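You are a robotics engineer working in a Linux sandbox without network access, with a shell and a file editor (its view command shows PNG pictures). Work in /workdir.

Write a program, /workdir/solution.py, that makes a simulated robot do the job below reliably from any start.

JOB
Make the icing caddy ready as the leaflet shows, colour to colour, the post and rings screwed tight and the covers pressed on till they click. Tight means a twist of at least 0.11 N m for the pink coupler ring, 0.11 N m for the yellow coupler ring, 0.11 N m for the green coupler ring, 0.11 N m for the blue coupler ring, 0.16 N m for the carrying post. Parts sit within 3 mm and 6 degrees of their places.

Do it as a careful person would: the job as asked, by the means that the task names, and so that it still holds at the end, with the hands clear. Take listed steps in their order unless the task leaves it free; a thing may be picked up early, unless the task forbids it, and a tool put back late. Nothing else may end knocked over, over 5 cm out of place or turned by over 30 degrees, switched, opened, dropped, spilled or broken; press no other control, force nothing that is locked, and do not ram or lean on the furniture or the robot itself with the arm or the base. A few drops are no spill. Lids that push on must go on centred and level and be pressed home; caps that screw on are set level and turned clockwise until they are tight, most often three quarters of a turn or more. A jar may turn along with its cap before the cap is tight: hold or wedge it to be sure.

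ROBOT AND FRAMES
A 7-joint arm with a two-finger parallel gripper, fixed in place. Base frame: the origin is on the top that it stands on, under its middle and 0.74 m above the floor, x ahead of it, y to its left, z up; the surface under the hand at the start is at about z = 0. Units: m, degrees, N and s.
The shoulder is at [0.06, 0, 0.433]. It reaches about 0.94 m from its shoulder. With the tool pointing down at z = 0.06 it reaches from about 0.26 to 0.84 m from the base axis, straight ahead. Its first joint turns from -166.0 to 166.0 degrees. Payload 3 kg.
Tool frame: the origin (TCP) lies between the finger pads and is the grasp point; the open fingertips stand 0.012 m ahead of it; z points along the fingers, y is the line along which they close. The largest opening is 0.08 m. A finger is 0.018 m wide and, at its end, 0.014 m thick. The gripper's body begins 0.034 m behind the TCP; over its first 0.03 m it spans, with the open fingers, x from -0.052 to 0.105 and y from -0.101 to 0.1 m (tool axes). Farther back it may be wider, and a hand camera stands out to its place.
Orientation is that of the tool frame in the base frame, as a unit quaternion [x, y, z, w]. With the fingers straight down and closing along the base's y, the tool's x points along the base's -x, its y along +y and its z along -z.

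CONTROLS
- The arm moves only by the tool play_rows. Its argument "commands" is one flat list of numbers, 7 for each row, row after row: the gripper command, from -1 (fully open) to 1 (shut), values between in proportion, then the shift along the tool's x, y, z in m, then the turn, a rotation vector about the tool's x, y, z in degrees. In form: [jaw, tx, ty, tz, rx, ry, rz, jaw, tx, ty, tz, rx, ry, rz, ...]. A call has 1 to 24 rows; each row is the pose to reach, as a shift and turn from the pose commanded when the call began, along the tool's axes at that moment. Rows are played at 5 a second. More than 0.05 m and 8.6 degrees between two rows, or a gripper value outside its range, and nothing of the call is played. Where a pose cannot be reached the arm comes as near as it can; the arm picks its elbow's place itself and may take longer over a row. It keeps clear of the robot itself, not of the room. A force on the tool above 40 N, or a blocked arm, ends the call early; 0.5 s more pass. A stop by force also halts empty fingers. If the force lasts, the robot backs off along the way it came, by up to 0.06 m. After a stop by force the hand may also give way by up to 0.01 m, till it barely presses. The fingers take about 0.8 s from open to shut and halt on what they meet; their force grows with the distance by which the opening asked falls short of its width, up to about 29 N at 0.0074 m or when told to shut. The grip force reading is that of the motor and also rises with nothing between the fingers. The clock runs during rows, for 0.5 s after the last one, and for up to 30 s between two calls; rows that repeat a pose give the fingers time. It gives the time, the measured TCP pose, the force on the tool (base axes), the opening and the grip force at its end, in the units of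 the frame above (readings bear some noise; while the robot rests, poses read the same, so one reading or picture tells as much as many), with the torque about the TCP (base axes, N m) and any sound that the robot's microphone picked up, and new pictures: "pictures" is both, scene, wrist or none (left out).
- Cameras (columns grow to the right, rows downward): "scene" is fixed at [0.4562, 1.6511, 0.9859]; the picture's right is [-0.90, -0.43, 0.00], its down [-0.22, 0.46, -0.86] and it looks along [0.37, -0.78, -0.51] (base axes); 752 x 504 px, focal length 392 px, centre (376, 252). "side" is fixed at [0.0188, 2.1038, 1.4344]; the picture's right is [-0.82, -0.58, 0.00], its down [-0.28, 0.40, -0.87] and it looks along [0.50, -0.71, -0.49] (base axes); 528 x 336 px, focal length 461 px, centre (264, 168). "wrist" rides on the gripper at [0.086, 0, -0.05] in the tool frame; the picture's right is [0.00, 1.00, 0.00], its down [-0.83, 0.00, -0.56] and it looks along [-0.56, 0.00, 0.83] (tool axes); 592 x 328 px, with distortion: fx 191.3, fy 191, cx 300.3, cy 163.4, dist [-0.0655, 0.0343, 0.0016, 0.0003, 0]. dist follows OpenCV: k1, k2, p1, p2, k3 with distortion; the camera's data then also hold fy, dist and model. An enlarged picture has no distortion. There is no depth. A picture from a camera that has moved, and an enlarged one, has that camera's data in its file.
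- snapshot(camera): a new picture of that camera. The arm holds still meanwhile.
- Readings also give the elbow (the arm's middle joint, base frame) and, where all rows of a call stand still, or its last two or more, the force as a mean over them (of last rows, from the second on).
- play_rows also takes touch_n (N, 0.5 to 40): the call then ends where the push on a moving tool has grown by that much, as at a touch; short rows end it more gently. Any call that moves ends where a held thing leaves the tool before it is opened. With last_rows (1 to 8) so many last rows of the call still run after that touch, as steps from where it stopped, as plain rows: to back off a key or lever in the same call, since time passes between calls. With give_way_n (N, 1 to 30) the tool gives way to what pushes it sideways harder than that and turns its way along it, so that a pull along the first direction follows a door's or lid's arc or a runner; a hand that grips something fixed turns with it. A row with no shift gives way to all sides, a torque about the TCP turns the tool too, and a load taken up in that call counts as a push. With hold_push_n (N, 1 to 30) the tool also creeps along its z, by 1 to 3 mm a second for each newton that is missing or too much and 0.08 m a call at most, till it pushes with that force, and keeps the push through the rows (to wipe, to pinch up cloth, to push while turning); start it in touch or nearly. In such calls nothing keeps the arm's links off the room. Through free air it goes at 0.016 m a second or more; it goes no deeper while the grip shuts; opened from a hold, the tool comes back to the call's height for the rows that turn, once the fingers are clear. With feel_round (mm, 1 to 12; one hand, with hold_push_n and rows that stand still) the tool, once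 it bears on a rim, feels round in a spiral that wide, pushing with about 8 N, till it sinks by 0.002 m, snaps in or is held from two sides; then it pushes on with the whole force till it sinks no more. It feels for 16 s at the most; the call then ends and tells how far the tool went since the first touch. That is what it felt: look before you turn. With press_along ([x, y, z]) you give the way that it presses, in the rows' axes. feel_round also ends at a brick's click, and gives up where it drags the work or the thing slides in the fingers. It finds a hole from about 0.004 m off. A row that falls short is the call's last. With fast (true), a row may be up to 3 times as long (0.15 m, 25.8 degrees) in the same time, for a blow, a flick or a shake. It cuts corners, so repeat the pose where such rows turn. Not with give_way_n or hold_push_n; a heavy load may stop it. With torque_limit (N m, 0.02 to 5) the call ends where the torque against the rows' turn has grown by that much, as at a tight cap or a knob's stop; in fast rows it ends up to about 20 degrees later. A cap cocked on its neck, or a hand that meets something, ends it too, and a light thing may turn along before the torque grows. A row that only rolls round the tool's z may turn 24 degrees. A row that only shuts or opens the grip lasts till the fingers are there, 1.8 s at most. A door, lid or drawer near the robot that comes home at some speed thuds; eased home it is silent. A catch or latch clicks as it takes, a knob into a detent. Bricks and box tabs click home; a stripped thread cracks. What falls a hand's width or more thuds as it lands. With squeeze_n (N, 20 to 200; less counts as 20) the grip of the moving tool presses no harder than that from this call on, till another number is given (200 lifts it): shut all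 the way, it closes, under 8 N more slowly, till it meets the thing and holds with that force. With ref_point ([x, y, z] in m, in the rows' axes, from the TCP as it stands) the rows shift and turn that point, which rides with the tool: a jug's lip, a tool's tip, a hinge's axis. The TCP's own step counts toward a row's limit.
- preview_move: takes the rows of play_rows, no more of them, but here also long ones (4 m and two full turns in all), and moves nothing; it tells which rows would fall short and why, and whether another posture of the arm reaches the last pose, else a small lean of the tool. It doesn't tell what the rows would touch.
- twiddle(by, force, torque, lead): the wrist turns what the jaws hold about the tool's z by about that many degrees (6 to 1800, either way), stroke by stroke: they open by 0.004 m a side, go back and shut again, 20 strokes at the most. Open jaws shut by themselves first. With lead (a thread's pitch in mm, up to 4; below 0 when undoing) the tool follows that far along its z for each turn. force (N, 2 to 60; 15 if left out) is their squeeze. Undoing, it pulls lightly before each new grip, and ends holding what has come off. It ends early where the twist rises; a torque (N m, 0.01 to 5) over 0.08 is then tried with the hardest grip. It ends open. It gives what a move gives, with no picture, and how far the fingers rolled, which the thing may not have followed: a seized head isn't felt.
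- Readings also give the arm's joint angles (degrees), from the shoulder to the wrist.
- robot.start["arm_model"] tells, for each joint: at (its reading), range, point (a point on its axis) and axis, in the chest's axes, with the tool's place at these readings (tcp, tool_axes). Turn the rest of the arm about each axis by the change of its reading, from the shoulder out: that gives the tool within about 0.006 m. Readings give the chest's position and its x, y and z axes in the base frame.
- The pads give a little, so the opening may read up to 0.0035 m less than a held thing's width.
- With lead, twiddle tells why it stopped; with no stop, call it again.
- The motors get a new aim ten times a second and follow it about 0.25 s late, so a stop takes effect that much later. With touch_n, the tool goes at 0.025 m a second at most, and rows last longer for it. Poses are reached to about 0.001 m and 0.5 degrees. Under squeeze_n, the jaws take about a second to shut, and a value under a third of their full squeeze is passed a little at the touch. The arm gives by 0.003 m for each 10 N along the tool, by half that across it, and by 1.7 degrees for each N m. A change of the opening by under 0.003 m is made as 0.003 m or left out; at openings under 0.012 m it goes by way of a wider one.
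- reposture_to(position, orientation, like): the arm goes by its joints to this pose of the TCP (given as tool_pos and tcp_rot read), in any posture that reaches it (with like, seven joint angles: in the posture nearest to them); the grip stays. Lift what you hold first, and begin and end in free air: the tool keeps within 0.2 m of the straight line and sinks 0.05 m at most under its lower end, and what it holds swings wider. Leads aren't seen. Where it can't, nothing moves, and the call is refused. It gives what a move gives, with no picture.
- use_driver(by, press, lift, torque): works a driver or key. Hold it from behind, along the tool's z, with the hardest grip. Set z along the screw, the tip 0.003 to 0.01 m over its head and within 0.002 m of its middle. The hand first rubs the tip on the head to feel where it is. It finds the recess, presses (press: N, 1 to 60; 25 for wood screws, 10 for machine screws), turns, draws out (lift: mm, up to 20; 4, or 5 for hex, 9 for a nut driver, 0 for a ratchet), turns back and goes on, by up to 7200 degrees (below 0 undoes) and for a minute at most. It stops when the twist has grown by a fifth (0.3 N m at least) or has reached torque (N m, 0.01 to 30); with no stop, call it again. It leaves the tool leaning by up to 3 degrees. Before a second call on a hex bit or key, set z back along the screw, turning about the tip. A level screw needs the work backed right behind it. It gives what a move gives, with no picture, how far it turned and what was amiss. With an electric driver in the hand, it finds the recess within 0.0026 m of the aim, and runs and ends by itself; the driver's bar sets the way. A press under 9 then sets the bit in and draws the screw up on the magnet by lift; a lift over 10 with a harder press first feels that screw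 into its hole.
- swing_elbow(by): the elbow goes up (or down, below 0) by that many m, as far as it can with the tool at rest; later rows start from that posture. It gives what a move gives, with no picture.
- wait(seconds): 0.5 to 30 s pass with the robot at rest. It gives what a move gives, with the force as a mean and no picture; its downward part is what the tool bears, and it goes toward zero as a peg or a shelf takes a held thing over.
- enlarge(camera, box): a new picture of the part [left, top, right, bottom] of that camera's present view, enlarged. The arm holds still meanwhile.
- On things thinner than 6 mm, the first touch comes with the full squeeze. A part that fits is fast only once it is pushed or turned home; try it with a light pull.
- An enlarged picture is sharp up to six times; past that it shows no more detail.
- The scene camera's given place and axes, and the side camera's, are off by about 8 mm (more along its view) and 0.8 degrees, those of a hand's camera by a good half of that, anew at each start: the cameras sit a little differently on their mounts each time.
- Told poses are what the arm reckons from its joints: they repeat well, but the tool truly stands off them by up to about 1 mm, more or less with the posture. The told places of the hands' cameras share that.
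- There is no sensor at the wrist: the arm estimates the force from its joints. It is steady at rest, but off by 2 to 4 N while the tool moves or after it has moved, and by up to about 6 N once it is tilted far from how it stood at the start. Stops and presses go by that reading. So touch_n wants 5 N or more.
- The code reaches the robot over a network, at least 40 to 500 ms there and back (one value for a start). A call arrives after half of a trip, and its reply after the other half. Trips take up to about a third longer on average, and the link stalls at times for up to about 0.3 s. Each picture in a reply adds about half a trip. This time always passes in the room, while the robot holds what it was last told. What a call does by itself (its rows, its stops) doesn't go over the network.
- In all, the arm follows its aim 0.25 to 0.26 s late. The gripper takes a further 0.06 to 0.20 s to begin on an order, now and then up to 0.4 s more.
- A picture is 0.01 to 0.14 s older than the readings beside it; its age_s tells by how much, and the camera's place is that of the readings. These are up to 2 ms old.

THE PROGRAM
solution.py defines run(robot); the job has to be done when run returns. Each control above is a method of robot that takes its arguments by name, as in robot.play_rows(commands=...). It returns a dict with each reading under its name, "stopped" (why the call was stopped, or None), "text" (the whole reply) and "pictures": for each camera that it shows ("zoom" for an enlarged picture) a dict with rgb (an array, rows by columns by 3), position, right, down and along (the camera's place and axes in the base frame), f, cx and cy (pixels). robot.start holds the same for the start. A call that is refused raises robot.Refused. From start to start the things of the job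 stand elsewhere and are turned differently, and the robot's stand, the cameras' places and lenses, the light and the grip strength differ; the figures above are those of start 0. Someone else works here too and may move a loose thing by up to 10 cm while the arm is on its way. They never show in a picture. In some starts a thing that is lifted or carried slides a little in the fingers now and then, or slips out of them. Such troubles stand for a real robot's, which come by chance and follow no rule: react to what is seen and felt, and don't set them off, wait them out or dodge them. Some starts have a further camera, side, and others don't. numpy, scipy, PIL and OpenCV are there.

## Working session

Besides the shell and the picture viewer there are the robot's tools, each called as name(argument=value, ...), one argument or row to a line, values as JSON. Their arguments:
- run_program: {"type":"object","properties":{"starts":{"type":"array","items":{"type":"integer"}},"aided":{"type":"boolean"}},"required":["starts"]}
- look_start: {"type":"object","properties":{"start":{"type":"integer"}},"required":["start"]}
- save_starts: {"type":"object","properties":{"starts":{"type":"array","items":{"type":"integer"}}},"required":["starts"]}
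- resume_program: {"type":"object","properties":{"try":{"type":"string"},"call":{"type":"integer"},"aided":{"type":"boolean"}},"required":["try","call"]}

Start 0 reads:
clock: 0.0
tool_pos: [0.2957, 0.4736, 0.2648]
tcp_rot: [0.0, 1.0, 0.0, 0.0]
ft_force: [0.0, 0.0, 0.0]
ft_torque: [0.0, 0.0, 0.01]
width: 0.0799
finger_force: 0.0
joint angles: [62.5, 11.2, 1.0, 131.4, -0.3, 37.3, 63.8]
elbow: [0.1238, 0.1271, 0.727]
chest position: [0.0, 0.0, 0.4329]
chest axes: [[1.0, 0.0, 0.0], [0.0, 1.0, 0.0], [0.0, 0.0, 1.0]]
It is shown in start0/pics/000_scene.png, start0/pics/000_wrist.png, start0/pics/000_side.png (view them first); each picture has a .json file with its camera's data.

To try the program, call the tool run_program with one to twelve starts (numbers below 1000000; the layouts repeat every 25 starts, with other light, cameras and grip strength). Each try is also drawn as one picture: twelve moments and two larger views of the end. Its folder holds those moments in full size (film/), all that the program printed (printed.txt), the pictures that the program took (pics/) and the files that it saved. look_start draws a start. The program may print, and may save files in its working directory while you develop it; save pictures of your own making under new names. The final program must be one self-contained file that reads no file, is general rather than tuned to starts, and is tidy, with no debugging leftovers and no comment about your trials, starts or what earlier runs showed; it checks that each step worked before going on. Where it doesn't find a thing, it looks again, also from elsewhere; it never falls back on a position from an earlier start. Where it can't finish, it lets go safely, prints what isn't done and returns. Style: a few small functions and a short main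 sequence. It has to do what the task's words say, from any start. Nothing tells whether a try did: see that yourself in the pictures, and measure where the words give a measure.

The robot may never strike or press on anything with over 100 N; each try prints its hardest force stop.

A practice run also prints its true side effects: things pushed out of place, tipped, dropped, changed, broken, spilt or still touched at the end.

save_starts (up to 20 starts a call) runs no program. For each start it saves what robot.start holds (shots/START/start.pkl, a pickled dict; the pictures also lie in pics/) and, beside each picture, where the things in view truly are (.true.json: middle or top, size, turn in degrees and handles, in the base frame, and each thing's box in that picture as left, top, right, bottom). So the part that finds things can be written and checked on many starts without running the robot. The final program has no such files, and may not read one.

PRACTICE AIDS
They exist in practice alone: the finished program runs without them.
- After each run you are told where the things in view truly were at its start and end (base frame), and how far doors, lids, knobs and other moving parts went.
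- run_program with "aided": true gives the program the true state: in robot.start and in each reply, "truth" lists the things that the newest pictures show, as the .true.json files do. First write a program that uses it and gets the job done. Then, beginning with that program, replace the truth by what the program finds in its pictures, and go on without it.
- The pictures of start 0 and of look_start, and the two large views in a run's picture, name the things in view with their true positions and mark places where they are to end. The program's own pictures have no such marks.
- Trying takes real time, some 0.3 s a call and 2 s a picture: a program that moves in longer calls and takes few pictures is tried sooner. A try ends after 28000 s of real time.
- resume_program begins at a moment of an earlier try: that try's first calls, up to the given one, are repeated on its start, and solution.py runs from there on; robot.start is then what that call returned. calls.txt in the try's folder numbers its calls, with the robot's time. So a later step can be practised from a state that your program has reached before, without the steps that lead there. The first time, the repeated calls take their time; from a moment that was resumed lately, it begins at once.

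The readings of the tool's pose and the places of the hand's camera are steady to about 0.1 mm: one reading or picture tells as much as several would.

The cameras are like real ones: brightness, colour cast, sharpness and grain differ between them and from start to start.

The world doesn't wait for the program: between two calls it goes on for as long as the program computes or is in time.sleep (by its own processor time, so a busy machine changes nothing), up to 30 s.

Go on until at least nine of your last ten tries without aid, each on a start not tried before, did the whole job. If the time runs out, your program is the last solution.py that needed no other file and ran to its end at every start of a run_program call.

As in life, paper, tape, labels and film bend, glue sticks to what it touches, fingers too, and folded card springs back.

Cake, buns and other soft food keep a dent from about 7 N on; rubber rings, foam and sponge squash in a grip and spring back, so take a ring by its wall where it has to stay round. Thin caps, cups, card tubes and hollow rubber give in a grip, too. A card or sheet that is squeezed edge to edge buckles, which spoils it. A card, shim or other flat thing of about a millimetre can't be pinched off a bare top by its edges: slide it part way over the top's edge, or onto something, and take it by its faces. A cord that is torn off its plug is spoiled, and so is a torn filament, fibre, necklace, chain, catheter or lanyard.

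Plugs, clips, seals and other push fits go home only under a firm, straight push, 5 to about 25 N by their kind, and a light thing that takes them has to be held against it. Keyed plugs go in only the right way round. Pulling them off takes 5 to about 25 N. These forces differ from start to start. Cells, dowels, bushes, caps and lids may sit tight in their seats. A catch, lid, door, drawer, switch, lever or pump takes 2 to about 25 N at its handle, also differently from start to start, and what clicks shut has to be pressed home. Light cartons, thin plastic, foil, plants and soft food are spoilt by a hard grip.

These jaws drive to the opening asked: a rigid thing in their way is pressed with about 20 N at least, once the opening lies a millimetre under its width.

```bash
cd /workdir; ls -laR . | head -50; cat start0/pics/*.json; nproc; free -g; python3 -c "import numpy, scipy, cv2, PIL; print(numpy.__version__, scipy.__version__, cv2.__version__, PIL.__version__)"
```

```text
.:
total 16
drwxr-xr-x  4 agent agent 4096 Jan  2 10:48 .
drwxr-xr-x 22 root  root  4096 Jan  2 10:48 ..
drwxr-xr-x  2 agent agent 4096 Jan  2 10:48 pics
drwxr-xr-x  3 agent agent 4096 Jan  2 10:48 start0

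./pics:
total 8
drwxr-xr-x 2 agent agent 4096 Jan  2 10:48 .
drwxr-xr-x 4 agent agent 4096 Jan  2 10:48 ..

./start0:
total 12
drwxr-xr-x 3 agent agent 4096 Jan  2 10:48 .
drwxr-xr-x 4 agent agent 4096 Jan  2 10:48 ..
drwxr-xr-x 2 agent agent 4096 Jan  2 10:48 pics

./start0/pics:
total 1440
drwxr-xr-x 2 agent agent   4096 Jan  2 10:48 .
drwxr-xr-x 3 agent agent   4096 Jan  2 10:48 ..
-rw-r--r-- 1 agent agent    199 Jan  1  1970 000_scene.json
-rw-r--r-- 1 agent agent 763622 Jan  1  1970 000_scene.png
-rw-r--r-- 1 agent agent    198 Jan  1  1970 000_side.json
-rw-r--r-- 1 agent agent 355080 Jan  1  1970 000_side.png
-rw-r--r-- 1 agent agent    273 Jan  1  1970 000_wrist.json
-rw-r--r-- 1 agent agent 329809 Jan  1  1970 000_wrist.png
{"position": [0.4562, 1.6511, 0.9859], "right": [-0.9034, -0.4289, 0.0], "down": [-0.2167, 0.4565, -0.8629], "along": [0.3701, -0.7795, -0.5053], "f": 391.9, "cx": 376.0, "cy": 252.0, "age_s": 0.084}{"position": [0.0188, 2.1038, 1.4344], "right": [-0.8176, -0.5758, 0.0], "down": [-0.2845, 0.404, -0.8694], "along": [0.5006, -0.7109, -0.4941], "f": 461.0, "cx": 264.0, "cy": 168.0, "age_s": 0.083}{"position": [0.2103, 0.4737, 0.3141], "right": [0.0005, 1.0, 0.0006], "down": [0.8264, -0.0007, 0.5631], "along": [0.5631, 0.0002, -0.8264], "f": 191.3, "cx": 300.3, "cy": 163.4, "fy": 191.0, "dist": [-0.0655, 0.0343, 0.0016, 0.0003, 0], "model": "radial", "age_s": 0.026}2
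               total        used        free      shared  buff/cache   available
Mem:               3           0           3           0           0           3
Swap:              0           0           0
2.3.5 1.16.1 4.12.0 12.3.0
```

View /workdir/start0/pics/000_scene.png

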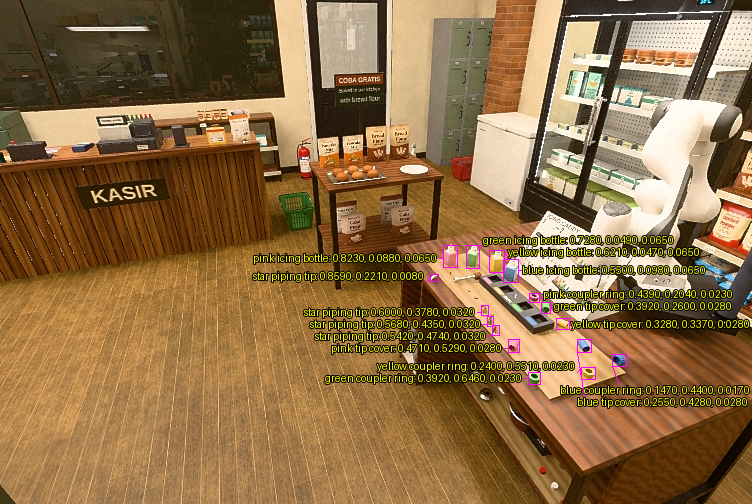

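View /workdir/start0/pics/000_wrist.png

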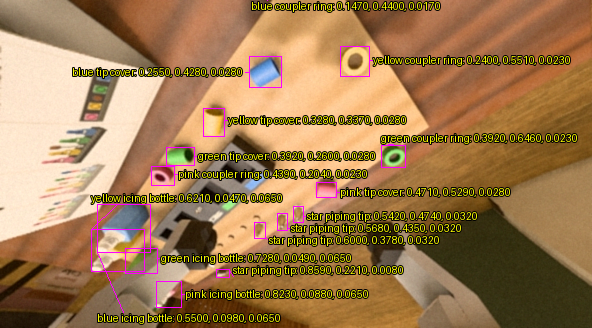

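View /workdir/start0/pics/000_side.png

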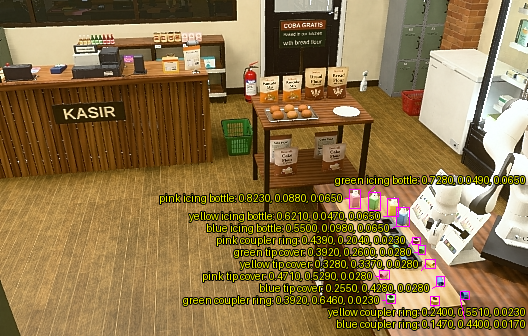

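save_starts(
  starts=[0,1,2,3,4,5,6,7,8,9,10,11,12],
)

```text
shots/0: start.pkl, pics/000_scene.true.json, pics/000_wrist.true.json, pics/000_side.true.json
shots/1: start.pkl, pics/000_scene.true.json, pics/000_wrist.true.json, pics/000_side.true.json
shots/2: start.pkl, pics/000_scene.true.json, pics/000_wrist.true.json, pics/000_side.true.json
shots/3: start.pkl, pics/000_scene.true.json, pics/000_wrist.true.json, pics/000_side.true.json
shots/4: start.pkl, pics/000_scene.true.json, pics/000_wrist.true.json, pics/000_side.true.json
shots/5: start.pkl, pics/000_scene.true.json, pics/000_wrist.true.json, pics/000_side.true.json
shots/6: start.pkl, pics/000_scene.true.json, pics/000_wrist.true.json, pics/000_side.true.json
shots/7: start.pkl, pics/000_scene.true.json, pics/000_wrist.true.json, pics/000_side.true.json
shots/8: start.pkl, pics/000_scene.true.json, pics/000_wrist.true.json, pics/000_side.true.json
shots/9: start.pkl, pics/000_scene.true.json, pics/000_wrist.true.json, pics/000_side.true.json
shots/10: start.pkl, pics/000_scene.true.json, pics/000_wrist.true.json, pics/000_side.true.json
shots/11: start.pkl, pics/000_scene.true.json, pics/000_wrist.true.json, pics/000_side.true.json
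shots/12: start.pkl, pics/000_scene.true.json, pics/000_wrist.true.json, pics/000_side.true.json
```

look_start(
  start=1,
)

```text
clock: 0.0
tool_pos: [0.4835, 0.2823, 0.2764]
tcp_rot: [0.0, 1.0, 0.0, 0.0]
ft_force: [-0.6, -0.1, -0.3]
ft_torque: [-0.01, -0.05, 0.01]
width: 0.08
finger_force: 0.1
joint angles: [33.4, 7.0, 0.3, 135.2, -0.1, 37.8, 33.8]
elbow: [0.1602, 0.067, 0.737]
chest position: [-0.0001, 0.0, 0.433]
chest axes: [[1.0, -0.0002, 0.0], [0.0002, 1.0, 0.0], [0.0, 0.0, 1.0]]
pictures: runs/002_start1/pics/000_scene.png, runs/002_start1/pics/000_wrist.png, runs/002_start1/pics/000_side.png
```

```bash
cd /workdir; ls shots/0 shots/0/pics; cat shots/0/pics/000_scene.true.json; echo; cat shots/0/pics/000_wrist.true.json; python3 -c "
import pickle
d=pickle.load(open('shots/0/start.pkl','rb'))
for k,v in d.items():
    if k=='pictures':
        for c,p in v.items(): print(c,{a:(b if a!='rgb' else b.shape) for a,b in p.items()})
    else: print(k,':',v)
"
```

```text
shots/0:
pics
start.pkl

shots/0/pics:
000_scene.json
000_scene.png
000_scene.true.json
000_side.json
000_side.png
000_side.true.json
000_wrist.json
000_wrist.png
000_wrist.true.json
{"time_s": 0.0, "things": [{"name": "pink icing bottle", "centre": [0.823, 0.088, 0.065], "size": [0.044, 0.044, 0.101], "yaw": -41.0, "tilt": 0, "foot_top_z": [0.014, 0.115], "box": [443, 245, 457, 267]}, {"name": "star piping tip", "centre": [0.568, 0.435, 0.032], "size": [0.024, 0.022, 0.035], "yaw": 21.0, "tilt": 0, "foot_top_z": [0.014, 0.049], "box": [487, 316, 493, 326]}, {"name": "yellow icing bottle", "centre": [0.621, 0.047, 0.065], "size": [0.044, 0.044, 0.101], "yaw": 122.0, "tilt": 0, "foot_top_z": [0.014, 0.115], "box": [489, 250, 504, 272]}, {"name": "star piping tip", "centre": [0.6, 0.378, 0.032],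 "size": [0.024, 0.022, 0.035], "yaw": -112.0, "tilt": 0, "foot_top_z": [0.014, 0.049], "box": [481, 305, 488, 315]}, {"name": "green icing bottle", "centre": [0.728, 0.049, 0.065], "size": [0.044, 0.044, 0.101], "yaw": -98.0, "tilt": 0, "foot_top_z": [0.014, 0.115], "box": [466, 245, 479, 268]}, {"name": "star piping tip", "centre": [0.859, 0.221, 0.008], "size": [0.024, 0.022, 0.035], "yaw": -45.0, "tilt": 107, "foot_top_z": [-0.013, 0.028], "box": [430, 274, 438, 281]}, {"name": "blue icing bottle", "centre": [0.55, 0.098, 0.065], "size": [0.044, 0.044, 0.101], "yaw": -13.0, "tilt": 0, "foot_top_z": [0.014, 0.115], "box": [503, 259, 518, 282]}, {"name": "star piping tip", "centre": [0.542, 0.474, 0.032], "size": [0.024, 0.022, 0.035], "yaw": -160.0, "tilt": 0, "foot_top_z": [0.014, 0.049], "box": [492, 325, 499, 335]}, {"name": "pink coupler ring", "centre": [0.439, 0.204, 0.023], "size": [0.035, 0.035, 0.018], "yaw": 44.0, "tilt": 0, "foot_top_z": [0.014, 0.032], "box": [529, 293, 539, 302]}, {"name": "pink tip cover", "centre": [0.471, 0.529, 0.028], "size": [0.028, 0.028, 0.035], "yaw": -119.0, "tilt": 90, "foot_top_z": [0.014, 0.042], "box": [508, 339, 519, 352]}, {"name": "yellow coupler ring", "centre": [0.24, 0.551, 0.023], "size": [0.035, 0.035, 0.018], "yaw": -15.0, "tilt": 0, "foot_top_z": [0.014, 0.032], "box": [581, 367, 595, 379]}, {"name": "yellow tip cover", "centre": [0.328, 0.337, 0.028], "size": [0.028, 0.028, 0.035], "yaw": -72.0, "tilt": 90, "foot_top_z": [0.014, 0.042], "box": [556, 318, 569, 329]}, {"name": "green coupler ring", "centre": [0.392, 0.646, 0.023], "size": [0.035, 0.035, 0.018], "yaw": 88.0, "tilt": 0, "foot_top_z": [0.014, 0.032], "box": [528, 372, 540, 384]}, {"name": "green tip cover", "centre": [0.392, 0.26, 0.028], "size": [0.028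, 0.028, 0.035], "yaw": -100.0, "tilt": 90, "foot_top_z": [0.014, 0.042], "box": [541, 302, 550, 313]}, {"name": "blue coupler ring", "centre": [0.147, 0.44, 0.017], "size": [0.035, 0.035, 0.018], "yaw": -48.0, "tilt": 90, "foot_top_z": [-0.004, 0.038], "box": [612, 354, 626, 366]}, {"name": "blue tip cover", "centre": [0.255, 0.428, 0.028], "size": [0.028, 0.028, 0.035], "yaw": -89.0, "tilt": 90, "foot_top_z": [0.014, 0.042], "box": [577, 339, 591, 352]}]}
{"time_s": 0.0, "things": [{"name": "pink icing bottle", "centre": [0.823, 0.088, 0.065], "size": [0.044, 0.044, 0.101], "yaw": -41.0, "tilt": 0, "foot_top_z": [0.014, 0.115], "box": [156, 281, 181, 307]}, {"name": "star piping tip", "centre": [0.568, 0.435, 0.032], "size": [0.024, 0.022, 0.035], "yaw": 21.0, "tilt": 0, "foot_top_z": [0.014, 0.049], "box": [277, 213, 287, 230]}, {"name": "yellow icing bottle", "centre": [0.621, 0.047, 0.065], "size": [0.044, 0.044, 0.101], "yaw": 122.0, "tilt": 0, "foot_top_z": [0.014, 0.115], "box": [91, 229, 144, 271]}, {"name": "star piping tip", "centre": [0.6, 0.378, 0.032], "size": [0.024, 0.022, 0.035], "yaw": -112.0, "tilt": 0, "foot_top_z": [0.014, 0.049], "box": [254, 222, 265, 238]}, {"name": "green icing bottle", "centre": [0.728, 0.049, 0.065], "size": [0.044, 0.044, 0.101], "yaw": -98.0, "tilt": 0, "foot_top_z": [0.014, 0.115], "box": [125, 248, 157, 273]}, {"name": "star piping tip", "centre": [0.859, 0.221, 0.008], "size": [0.024, 0.022, 0.035], "yaw": -45.0, "tilt": 107, "foot_top_z": [-0.013, 0.028], "box": [216, 269, 229, 277]}, {"name": "blue icing bottle", "centre": [0.55, 0.098, 0.065], "size": [0.044, 0.044, 0.101], "yaw": -13.0, "tilt": 0, "foot_top_z": [0.014, 0.115], "box": [97, 204, 150, 252]}, {"name": "star piping tip", "centre": [0.542, 0.474, 0.032], "size":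 [0.024, 0.022, 0.035], "yaw": -160.0, "tilt": 0, "foot_top_z": [0.014, 0.049], "box": [293, 206, 303, 222]}, {"name": "pink coupler ring", "centre": [0.439, 0.204, 0.023], "size": [0.035, 0.035, 0.018], "yaw": 44.0, "tilt": 0, "foot_top_z": [0.014, 0.032], "box": [151, 166, 174, 185]}, {"name": "pink tip cover", "centre": [0.471, 0.529, 0.028], "size": [0.028, 0.028, 0.035], "yaw": -119.0, "tilt": 90, "foot_top_z": [0.014, 0.042], "box": [316, 182, 336, 197]}, {"name": "yellow coupler ring", "centre": [0.24, 0.551, 0.023], "size": [0.035, 0.035, 0.018], "yaw": -15.0, "tilt": 0, "foot_top_z": [0.014, 0.032], "box": [340, 46, 369, 76]}, {"name": "yellow tip cover", "centre": [0.328, 0.337, 0.028], "size": [0.028, 0.028, 0.035], "yaw": -72.0, "tilt": 90, "foot_top_z": [0.014, 0.042], "box": [203, 108, 224, 136]}, {"name": "green coupler ring", "centre": [0.392, 0.646, 0.023], "size": [0.035, 0.035, 0.018], "yaw": 88.0, "tilt": 0, "foot_top_z": [0.014, 0.032], "box": [381, 145, 405, 167]}, {"name": "green tip cover", "centre": [0.392, 0.26, 0.028], "size": [0.028, 0.028, 0.035], "yaw": -100.0, "tilt": 90, "foot_top_z": [0.014, 0.042], "box": [166, 147, 194, 165]}, {"name": "blue coupler ring", "centre": [0.147, 0.44, 0.017], "size": [0.035, 0.035, 0.018], "yaw": -48.0, "tilt": 90, "foot_top_z": [-0.004, 0.038], "box": [251, -40, 284, -9]}, {"name": "blue tip cover", "centre": [0.255, 0.428, 0.028], "size": [0.028, 0.028, 0.035], "yaw": -89.0, "tilt": 90, "foot_top_z": [0.014, 0.042], "box": [249, 56, 281, 87]}]}stopped : None
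text : clock: 0.0
tool_pos: [0.2957, 0.4736, 0.2648]
tcp_rot: [0.0, 1.0, 0.0, 0.0]
ft_force: [0.0, 0.0, 0.0]
ft_torque: [0.0, 0.0, 0.01]
width: 0.0799
finger_force: 0.0
joint angles: [62.5, 11.2, 1.0, 131.4, -0.3, 37.3, 63.8]
elbow: [0.1238, 0.1271, 0.727]
chest position: [0.0, 0.0, 0.4329]
chest axes: [[1.0, 0.0, 0.0], [0.0, 1.0, 0.0], [0.0, 0.0, 1.0]]
clock : 0.0
tool_pos : [0.2957, 0.4736, 0.2648]
tcp_rot : [0.0, 1.0, 0.0, 0.0]
ft_force : [0.0, 0.0, 0.0]
ft_torque : [0.0, 0.0, 0.01]
width : 0.0799
finger_force : 0.0
joint angles : [62.5, 11.2, 1.0, 131.4, -0.3, 37.3, 63.8]
elbow : [0.1238, 0.1271, 0.727]
chest position : [0.0, 0.0, 0.4329]
chest axes : [[1.0, 0.0, 0.0], [0.0, 1.0, 0.0], [0.0, 0.0, 1.0]]
scene {'position': array([0.4562, 1.6511, 0.9859]), 'right': array([-0.9034, -0.4289,  0.    ]), 'down': array([-0.2167,  0.4565, -0.8629]), 'along': array([ 0.3701, -0.7795, -0.5053]), 'f': 391.9, 'cx': 376.0, 'cy': 252.0, 'age_s': 0.084, 'rgb': (504, 752, 3)}
wrist {'position': array([0.2103, 0.4737, 0.3141]), 'right': array([5.e-04, 1.e+00, 6.e-04]), 'down': array([ 8.264e-01, -7.000e-04,  5.631e-01]), 'along': array([ 5.631e-01,  2.000e-04, -8.264e-01]), 'f': 191.3, 'cx': 300.3, 'cy': 163.4, 'fy': 191.0, 'dist': array([-0.0655,  0.0343,  0.0016,  0.0003,  0.    ]), 'model': 'radial', 'age_s': 0.026, 'rgb': (328, 592, 3)}
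side {'position': array([0.0188, 2.1038, 1.4344]), 'right': array([-0.8176, -0.5758,  0.    ]), 'down': array([-0.2845,  0.404 , -0.8694]), 'along': array([ 0.5006, -0.7109, -0.4941]), 'f': 461.0, 'cx': 264.0, 'cy': 168.0, 'age_s': 0.083, 'rgb': (336, 528, 3)}
arm_model : {'at': [62.51, 11.21, 1.02, 131.45, -0.33, 37.33, 63.76], 'range': [[-164.0, 164.0], [-99.0, 99.0], [-164.0, 164.0], [6.0, 174.0], [-164.0, 164.0], [-33.0, 179.0], [-209.0, 119.0]], 'point': [[0.06, 0.0, 0.0], [0.06, 0.0, 0.0], [0.0884, 0.0545, 0.31], [0.1244, 0.127, 0.294], [0.2567, 0.3945, 0.0387], [0.2567, 0.3945, 0.0387], [0.2956, 0.4735, -0.0683]], 'axis': [[0.0, 0.0, 1.0], [-0.8871, 0.4616, 0.0], [0.0898, 0.1725, 0.9809], [-0.895, 0.446, 0.0035], [0.268, 0.5441, -0.795], [-0.8971, 0.4419, 0.0], [0.0001, 0.0002, -1.0]], 'slides': [False, False, False, False, False, False, False], 'tcp': [0.2957, 0.4735, -0.1683], 'tool_axes': [[-1.0, -0.0002, -0.0001], [-0.0002, 1.0, 0.0002], [0.0001, 0.0002, -1.0]]}
```

View /workdir/runs/002_start1/pics/000_scene.png

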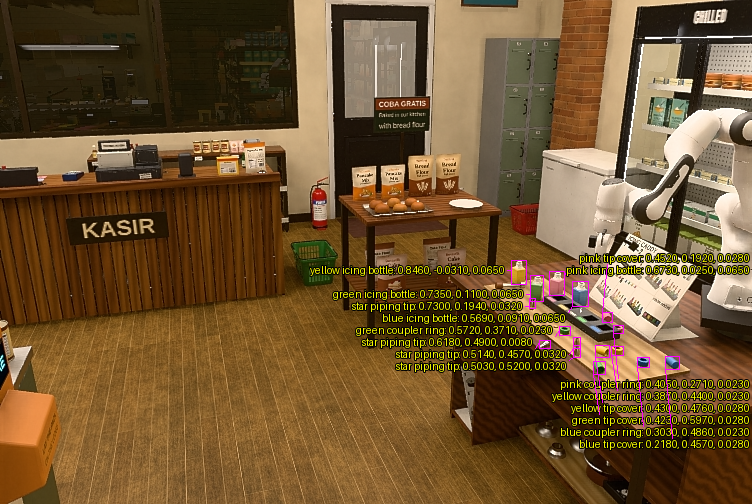

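View /workdir/runs/002_start1/pics/000_wrist.png

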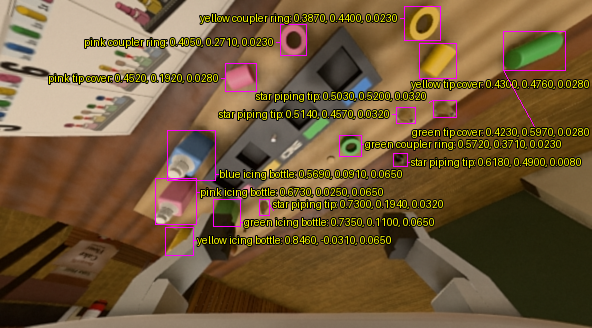

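```bash
cd /workdir; cat > solution.py <<'EOF'
import numpy as np
def run(robot):
    r=robot.enlarge(camera='scene', box=[505,200,630,320]); print(r['text'])
    print({k:v for k,v in r['pictures']['zoom'].items() if k!='rgb'}, r['pictures']['zoom']['rgb'].shape)
    r=robot.enlarge(camera='scene', box=[420,235,560,345]); print(r['text'])
    r=robot.enlarge(camera='scene', box=[490,290,640,405]); print(r['text'])
    r=robot.enlarge(camera='wrist', box=[0,0,180,260]); print(r['text'])
    r=robot.enlarge(camera='wrist', box=[130,100,330,260]); print(r['text'])
    print({k:v for k,v in r['pictures']['zoom'].items() if k!='rgb'}, r['pictures']['zoom']['rgb'].shape)
    print(robot.start.get('truth'))
    print([a for a in dir(robot) if not a.startswith('_')])
EOF
```

```text
(no output)
```

run_program(
  starts=[0],
  aided=true,
)

```text
start 0: the program ran to its end; ended at 2 s after 5 calls; force stops 0; side effects: none; picture: runs/003_start0/film.png
truly, at the start (base frame, m): pink icing bottle middle [0.823, 0.088, 0.065], turned -41.0 degrees; star piping tip middle [0.568, 0.435, 0.032], turned 21.0 degrees; yellow icing bottle middle [0.621, 0.047, 0.065], turned 122.0 degrees; star piping tip middle [0.6, 0.378, 0.032], turned -112.0 degrees; green icing bottle middle [0.728, 0.049, 0.065], turned -98.0 degrees; star piping tip middle [0.859, 0.221, 0.008], turned -45.0 degrees; blue icing bottle middle [0.55, 0.098, 0.065], turned -13.0 degrees; star piping tip middle [0.542, 0.474, 0.032], turned -160.0 degrees; pink coupler ring middle [0.439, 0.204, 0.023], turned 44.0 degrees; pink tip cover middle [0.471, 0.529, 0.028], turned -119.0 degrees; yellow coupler ring middle [0.24, 0.551, 0.023], turned -15.0 degrees; yellow tip cover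 middle [0.328, 0.337, 0.028], turned -72.0 degrees; green coupler ring middle [0.392, 0.646, 0.023], turned 88.0 degrees; green tip cover middle [0.392, 0.26, 0.028], turned -100.0 degrees; blue coupler ring middle [0.147, 0.44, 0.017], turned -48.0 degrees; blue tip cover middle [0.255, 0.428, 0.028], turned -89.0 degrees
truly, at the end (base frame, m): pink icing bottle middle [0.823, 0.088, 0.065], turned -41.0 degrees; star piping tip middle [0.568, 0.435, 0.032], turned 21.0 degrees; yellow icing bottle middle [0.621, 0.047, 0.065], turned 122.0 degrees; star piping tip middle [0.6, 0.378, 0.032], turned -112.0 degrees; green icing bottle middle [0.728, 0.049, 0.065], turned -98.0 degrees; star piping tip middle [0.859, 0.221, 0.008], turned -45.0 degrees; blue icing bottle middle [0.55, 0.098, 0.065], turned -13.0 degrees; star piping tip middle [0.542, 0.474, 0.032], turned -160.0 degrees; pink coupler ring middle [0.439, 0.204, 0.023], turned 44.0 degrees; pink tip cover middle [0.471, 0.529, 0.028], turned -119.0 degrees; yellow coupler ring middle [0.24, 0.551, 0.023], turned -15.0 degrees; yellow tip cover middle [0.328, 0.337, 0.028], turned -72.0 degrees; green coupler ring middle [0.392, 0.646, 0.023], turned 88.0 degrees; green tip cover middle [0.392, 0.26, 0.028], turned -100.0 degrees; blue coupler ring middle [0.147, 0.44, 0.017], turned -48.0 degrees; blue tip cover middle [0.255, 0.428, 0.028], turned -89.0 degrees
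    , -0.8264]), 'f': 379.7, 'cx': 440.7, 'cy': 130.9, 'age_s': 0.048} (328, 592, 3)
[{'name': 'pink icing bottle', 'centre': [0.823, 0.088, 0.065], 'size': [0.044, 0.044, 0.101], 'yaw': -41.0, 'tilt': 0, 'foot_top_z': [0.014, 0.115]}, {'name': 'star piping tip', 'centre': [0.568, 0.435, 0.032], 'size': [0.024, 0.022, 0.035], 'yaw': 21.0, 'tilt': 0, 'foot_top_z': [0.014, 0.049]}, {'name': 'yellow icing bottle', 'centre': [0.621, 0.047, 0.065], 'size': [0.044, 0.044, 0.101], 'yaw': 122.0, 'tilt': 0, 'foot_top_z': [0.014, 0.115]}, {'name': 'star piping tip', 'centre': [0.6, 0.378, 0.032], 'size': [0.024, 0.022, 0.035], 'yaw': -112.0, 'tilt': 0, 'foot_top_z': [0.014, 0.049]}, {'name': 'green icing bottle', 'centre': [0.728, 0.049, 0.065], 'size': [0.044, 0.044, 0.101], 'yaw': -98.0, 'tilt': 0, 'foot_top_z': [0.014, 0.115]}, {'name': 'star piping tip', 'centre': [0.859, 0.221, 0.008], 'size': [0.024, 0.022, 0.035], 'yaw': -45.0, 'tilt': 107, 'foot_top_z': [-0.013, 0.028]}, {'name': 'blue icing bottle', 'centre': [0.55, 0.098, 0.065], 'size': [0.044, 0.044, 0.101], 'yaw': -13.0, 'tilt': 0, 'foot_top_z': [0.014, 0.115]}, {'name': 'star piping tip', 'centre': [0.542, 0.474, 0.032], 'size': [0.024, 0.022, 0.035], 'yaw': -160.0, 'tilt': 0, 'foot_top_z': [0.014, 0.049]}, {'name': 'pink coupler ring', 'centre': [0.439, 0.204, 0.023], 'size': [0.035, 0.035, 0.018], 'yaw': 44.0, 'tilt': 0, 'foot_top_z': [0.014, 0.032]}, {'name': 'pink tip cover', 'centre': [0.471, 0.529, 0.028], 'size': [0.028, 0.028, 0.035], 'yaw': -119.0, 'tilt': 90, 'foot_top_z': [0.014, 0.042]}, {'name': 'yellow coupler ring', 'centre': [0.24, 0.551, 0.023], 'size': [0.035, 0.035, 0.018], 'yaw': -15.0, 'tilt': 0, 'foot_top_z': [0.014, 0.032]}, {'name': 'yellow tip cover', 'centre': [0.328, 0.337, 0.028], 'size':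 [0.028, 0.028, 0.035], 'yaw': -72.0, 'tilt': 90, 'foot_top_z': [0.014, 0.042]}, {'name': 'green coupler ring', 'centre': [0.392, 0.646, 0.023], 'size': [0.035, 0.035, 0.018], 'yaw': 88.0, 'tilt': 0, 'foot_top_z': [0.014, 0.032]}, {'name': 'green tip cover', 'centre': [0.392, 0.26, 0.028], 'size': [0.028, 0.028, 0.035], 'yaw': -100.0, 'tilt': 90, 'foot_top_z': [0.014, 0.042]}, {'name': 'blue coupler ring', 'centre': [0.147, 0.44, 0.017], 'size': [0.035, 0.035, 0.018], 'yaw': -48.0, 'tilt': 90, 'foot_top_z': [-0.004, 0.038]}, {'name': 'blue tip cover', 'centre': [0.255, 0.428, 0.028], 'size': [0.028, 0.028, 0.035], 'yaw': -89.0, 'tilt': 90, 'foot_top_z': [0.014, 0.042]}]
['Refused', 'start']
```

```bash
cd /workdir; ls -R runs/003_start0; cat runs/003_start0/printed.txt | head -70; cat runs/003_start0/calls.txt
```

```text
runs/003_start0:
calls.txt
film
film.png
pics
printed.txt
solution.py

runs/003_start0/film:
00_0s.png
01_0s.png
02_0s.png
03_0s.png
04_0s.png
05_0s.png
06_2s.png
07_2s.png
08_2s.png
09_2s.png
10_2s.png
11_2s.png

runs/003_start0/pics:
000_scene.json
000_scene.png
000_side.json
000_side.png
000_wrist.json
000_wrist.png
001_zoom.json
001_zoom.png
002_zoom.json
002_zoom.png
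003_zoom.json
003_zoom.png
004_zoom.json
004_zoom.png
005_zoom.json
005_zoom.png
4.20 times; it has an f, cx and cy of its own
{'position': array([0.4562, 1.6511, 0.9859]), 'right': array([-0.9034, -0.4289,  0.    ]), 'down': array([-0.2167,  0.4565, -0.8629]), 'along': array([ 0.3701, -0.7795, -0.5053]), 'f': 1645.9, 'cx': -428.3, 'cy': 218.4, 'age_s': 0.111} (504, 752, 3)
4.58 times; it has an f, cx and cy of its own
4.38 times; it has an f, cx and cy of its own
1.22 times; it has an f, cx and cy of its own
1.98 times; it has an f, cx and cy of its own
{'position': array([0.2102, 0.4737, 0.3141]), 'right': array([4.e-04, 1.e+00, 4.e-04]), 'down': array([ 8.264e-01, -6.000e-04,  5.630e-01]), 'along': array([ 0.563 ,  0.    , -0.8264]), 'f': 379.7, 'cx': 440.7, 'cy': 130.9, 'age_s': 0.048} (328, 592, 3)
[{'name': 'pink icing bottle', 'centre': [0.823, 0.088, 0.065], 'size': [0.044, 0.044, 0.101], 'yaw': -41.0, 'tilt': 0, 'foot_top_z': [0.014, 0.115]}, {'name': 'star piping tip', 'centre': [0.568, 0.435, 0.032], 'size': [0.024, 0.022, 0.035], 'yaw': 21.0, 'tilt': 0, 'foot_top_z': [0.014, 0.049]}, {'name': 'yellow icing bottle', 'centre': [0.621, 0.047, 0.065], 'size': [0.044, 0.044, 0.101], 'yaw': 122.0, 'tilt': 0, 'foot_top_z': [0.014, 0.115]}, {'name': 'star piping tip', 'centre': [0.6, 0.378, 0.032], 'size': [0.024, 0.022, 0.035], 'yaw': -112.0, 'tilt': 0, 'foot_top_z': [0.014, 0.049]}, {'name': 'green icing bottle', 'centre': [0.728, 0.049, 0.065], 'size': [0.044, 0.044, 0.101], 'yaw': -98.0, 'tilt': 0, 'foot_top_z': [0.014, 0.115]}, {'name': 'star piping tip', 'centre': [0.859, 0.221, 0.008], 'size': [0.024, 0.022, 0.035], 'yaw': -45.0, 'tilt': 107, 'foot_top_z': [-0.013, 0.028]}, {'name': 'blue icing bottle', 'centre': [0.55, 0.098, 0.065], 'size': [0.044, 0.044, 0.101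], 'yaw': -13.0, 'tilt': 0, 'foot_top_z': [0.014, 0.115]}, {'name': 'star piping tip', 'centre': [0.542, 0.474, 0.032], 'size': [0.024, 0.022, 0.035], 'yaw': -160.0, 'tilt': 0, 'foot_top_z': [0.014, 0.049]}, {'name': 'pink coupler ring', 'centre': [0.439, 0.204, 0.023], 'size': [0.035, 0.035, 0.018], 'yaw': 44.0, 'tilt': 0, 'foot_top_z': [0.014, 0.032]}, {'name': 'pink tip cover', 'centre': [0.471, 0.529, 0.028], 'size': [0.028, 0.028, 0.035], 'yaw': -119.0, 'tilt': 90, 'foot_top_z': [0.014, 0.042]}, {'name': 'yellow coupler ring', 'centre': [0.24, 0.551, 0.023], 'size': [0.035, 0.035, 0.018], 'yaw': -15.0, 'tilt': 0, 'foot_top_z': [0.014, 0.032]}, {'name': 'yellow tip cover', 'centre': [0.328, 0.337, 0.028], 'size': [0.028, 0.028, 0.035], 'yaw': -72.0, 'tilt': 90, 'foot_top_z': [0.014, 0.042]}, {'name': 'green coupler ring', 'centre': [0.392, 0.646, 0.023], 'size': [0.035, 0.035, 0.018], 'yaw': 88.0, 'tilt': 0, 'foot_top_z': [0.014, 0.032]}, {'name': 'green tip cover', 'centre': [0.392, 0.26, 0.028], 'size': [0.028, 0.028, 0.035], 'yaw': -100.0, 'tilt': 90, 'foot_top_z': [0.014, 0.042]}, {'name': 'blue coupler ring', 'centre': [0.147, 0.44, 0.017], 'size': [0.035, 0.035, 0.018], 'yaw': -48.0, 'tilt': 90, 'foot_top_z': [-0.004, 0.038]}, {'name': 'blue tip cover', 'centre': [0.255, 0.428, 0.028], 'size': [0.028, 0.028, 0.035], 'yaw': -89.0, 'tilt': 90, 'foot_top_z': [0.014, 0.042]}]
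['Refused', 'start']
1 0.2 s enlarge
2 0.6 s enlarge
3 0.9 s enlarge
4 1.4 s enlarge
5 1.8 s enlarge
```

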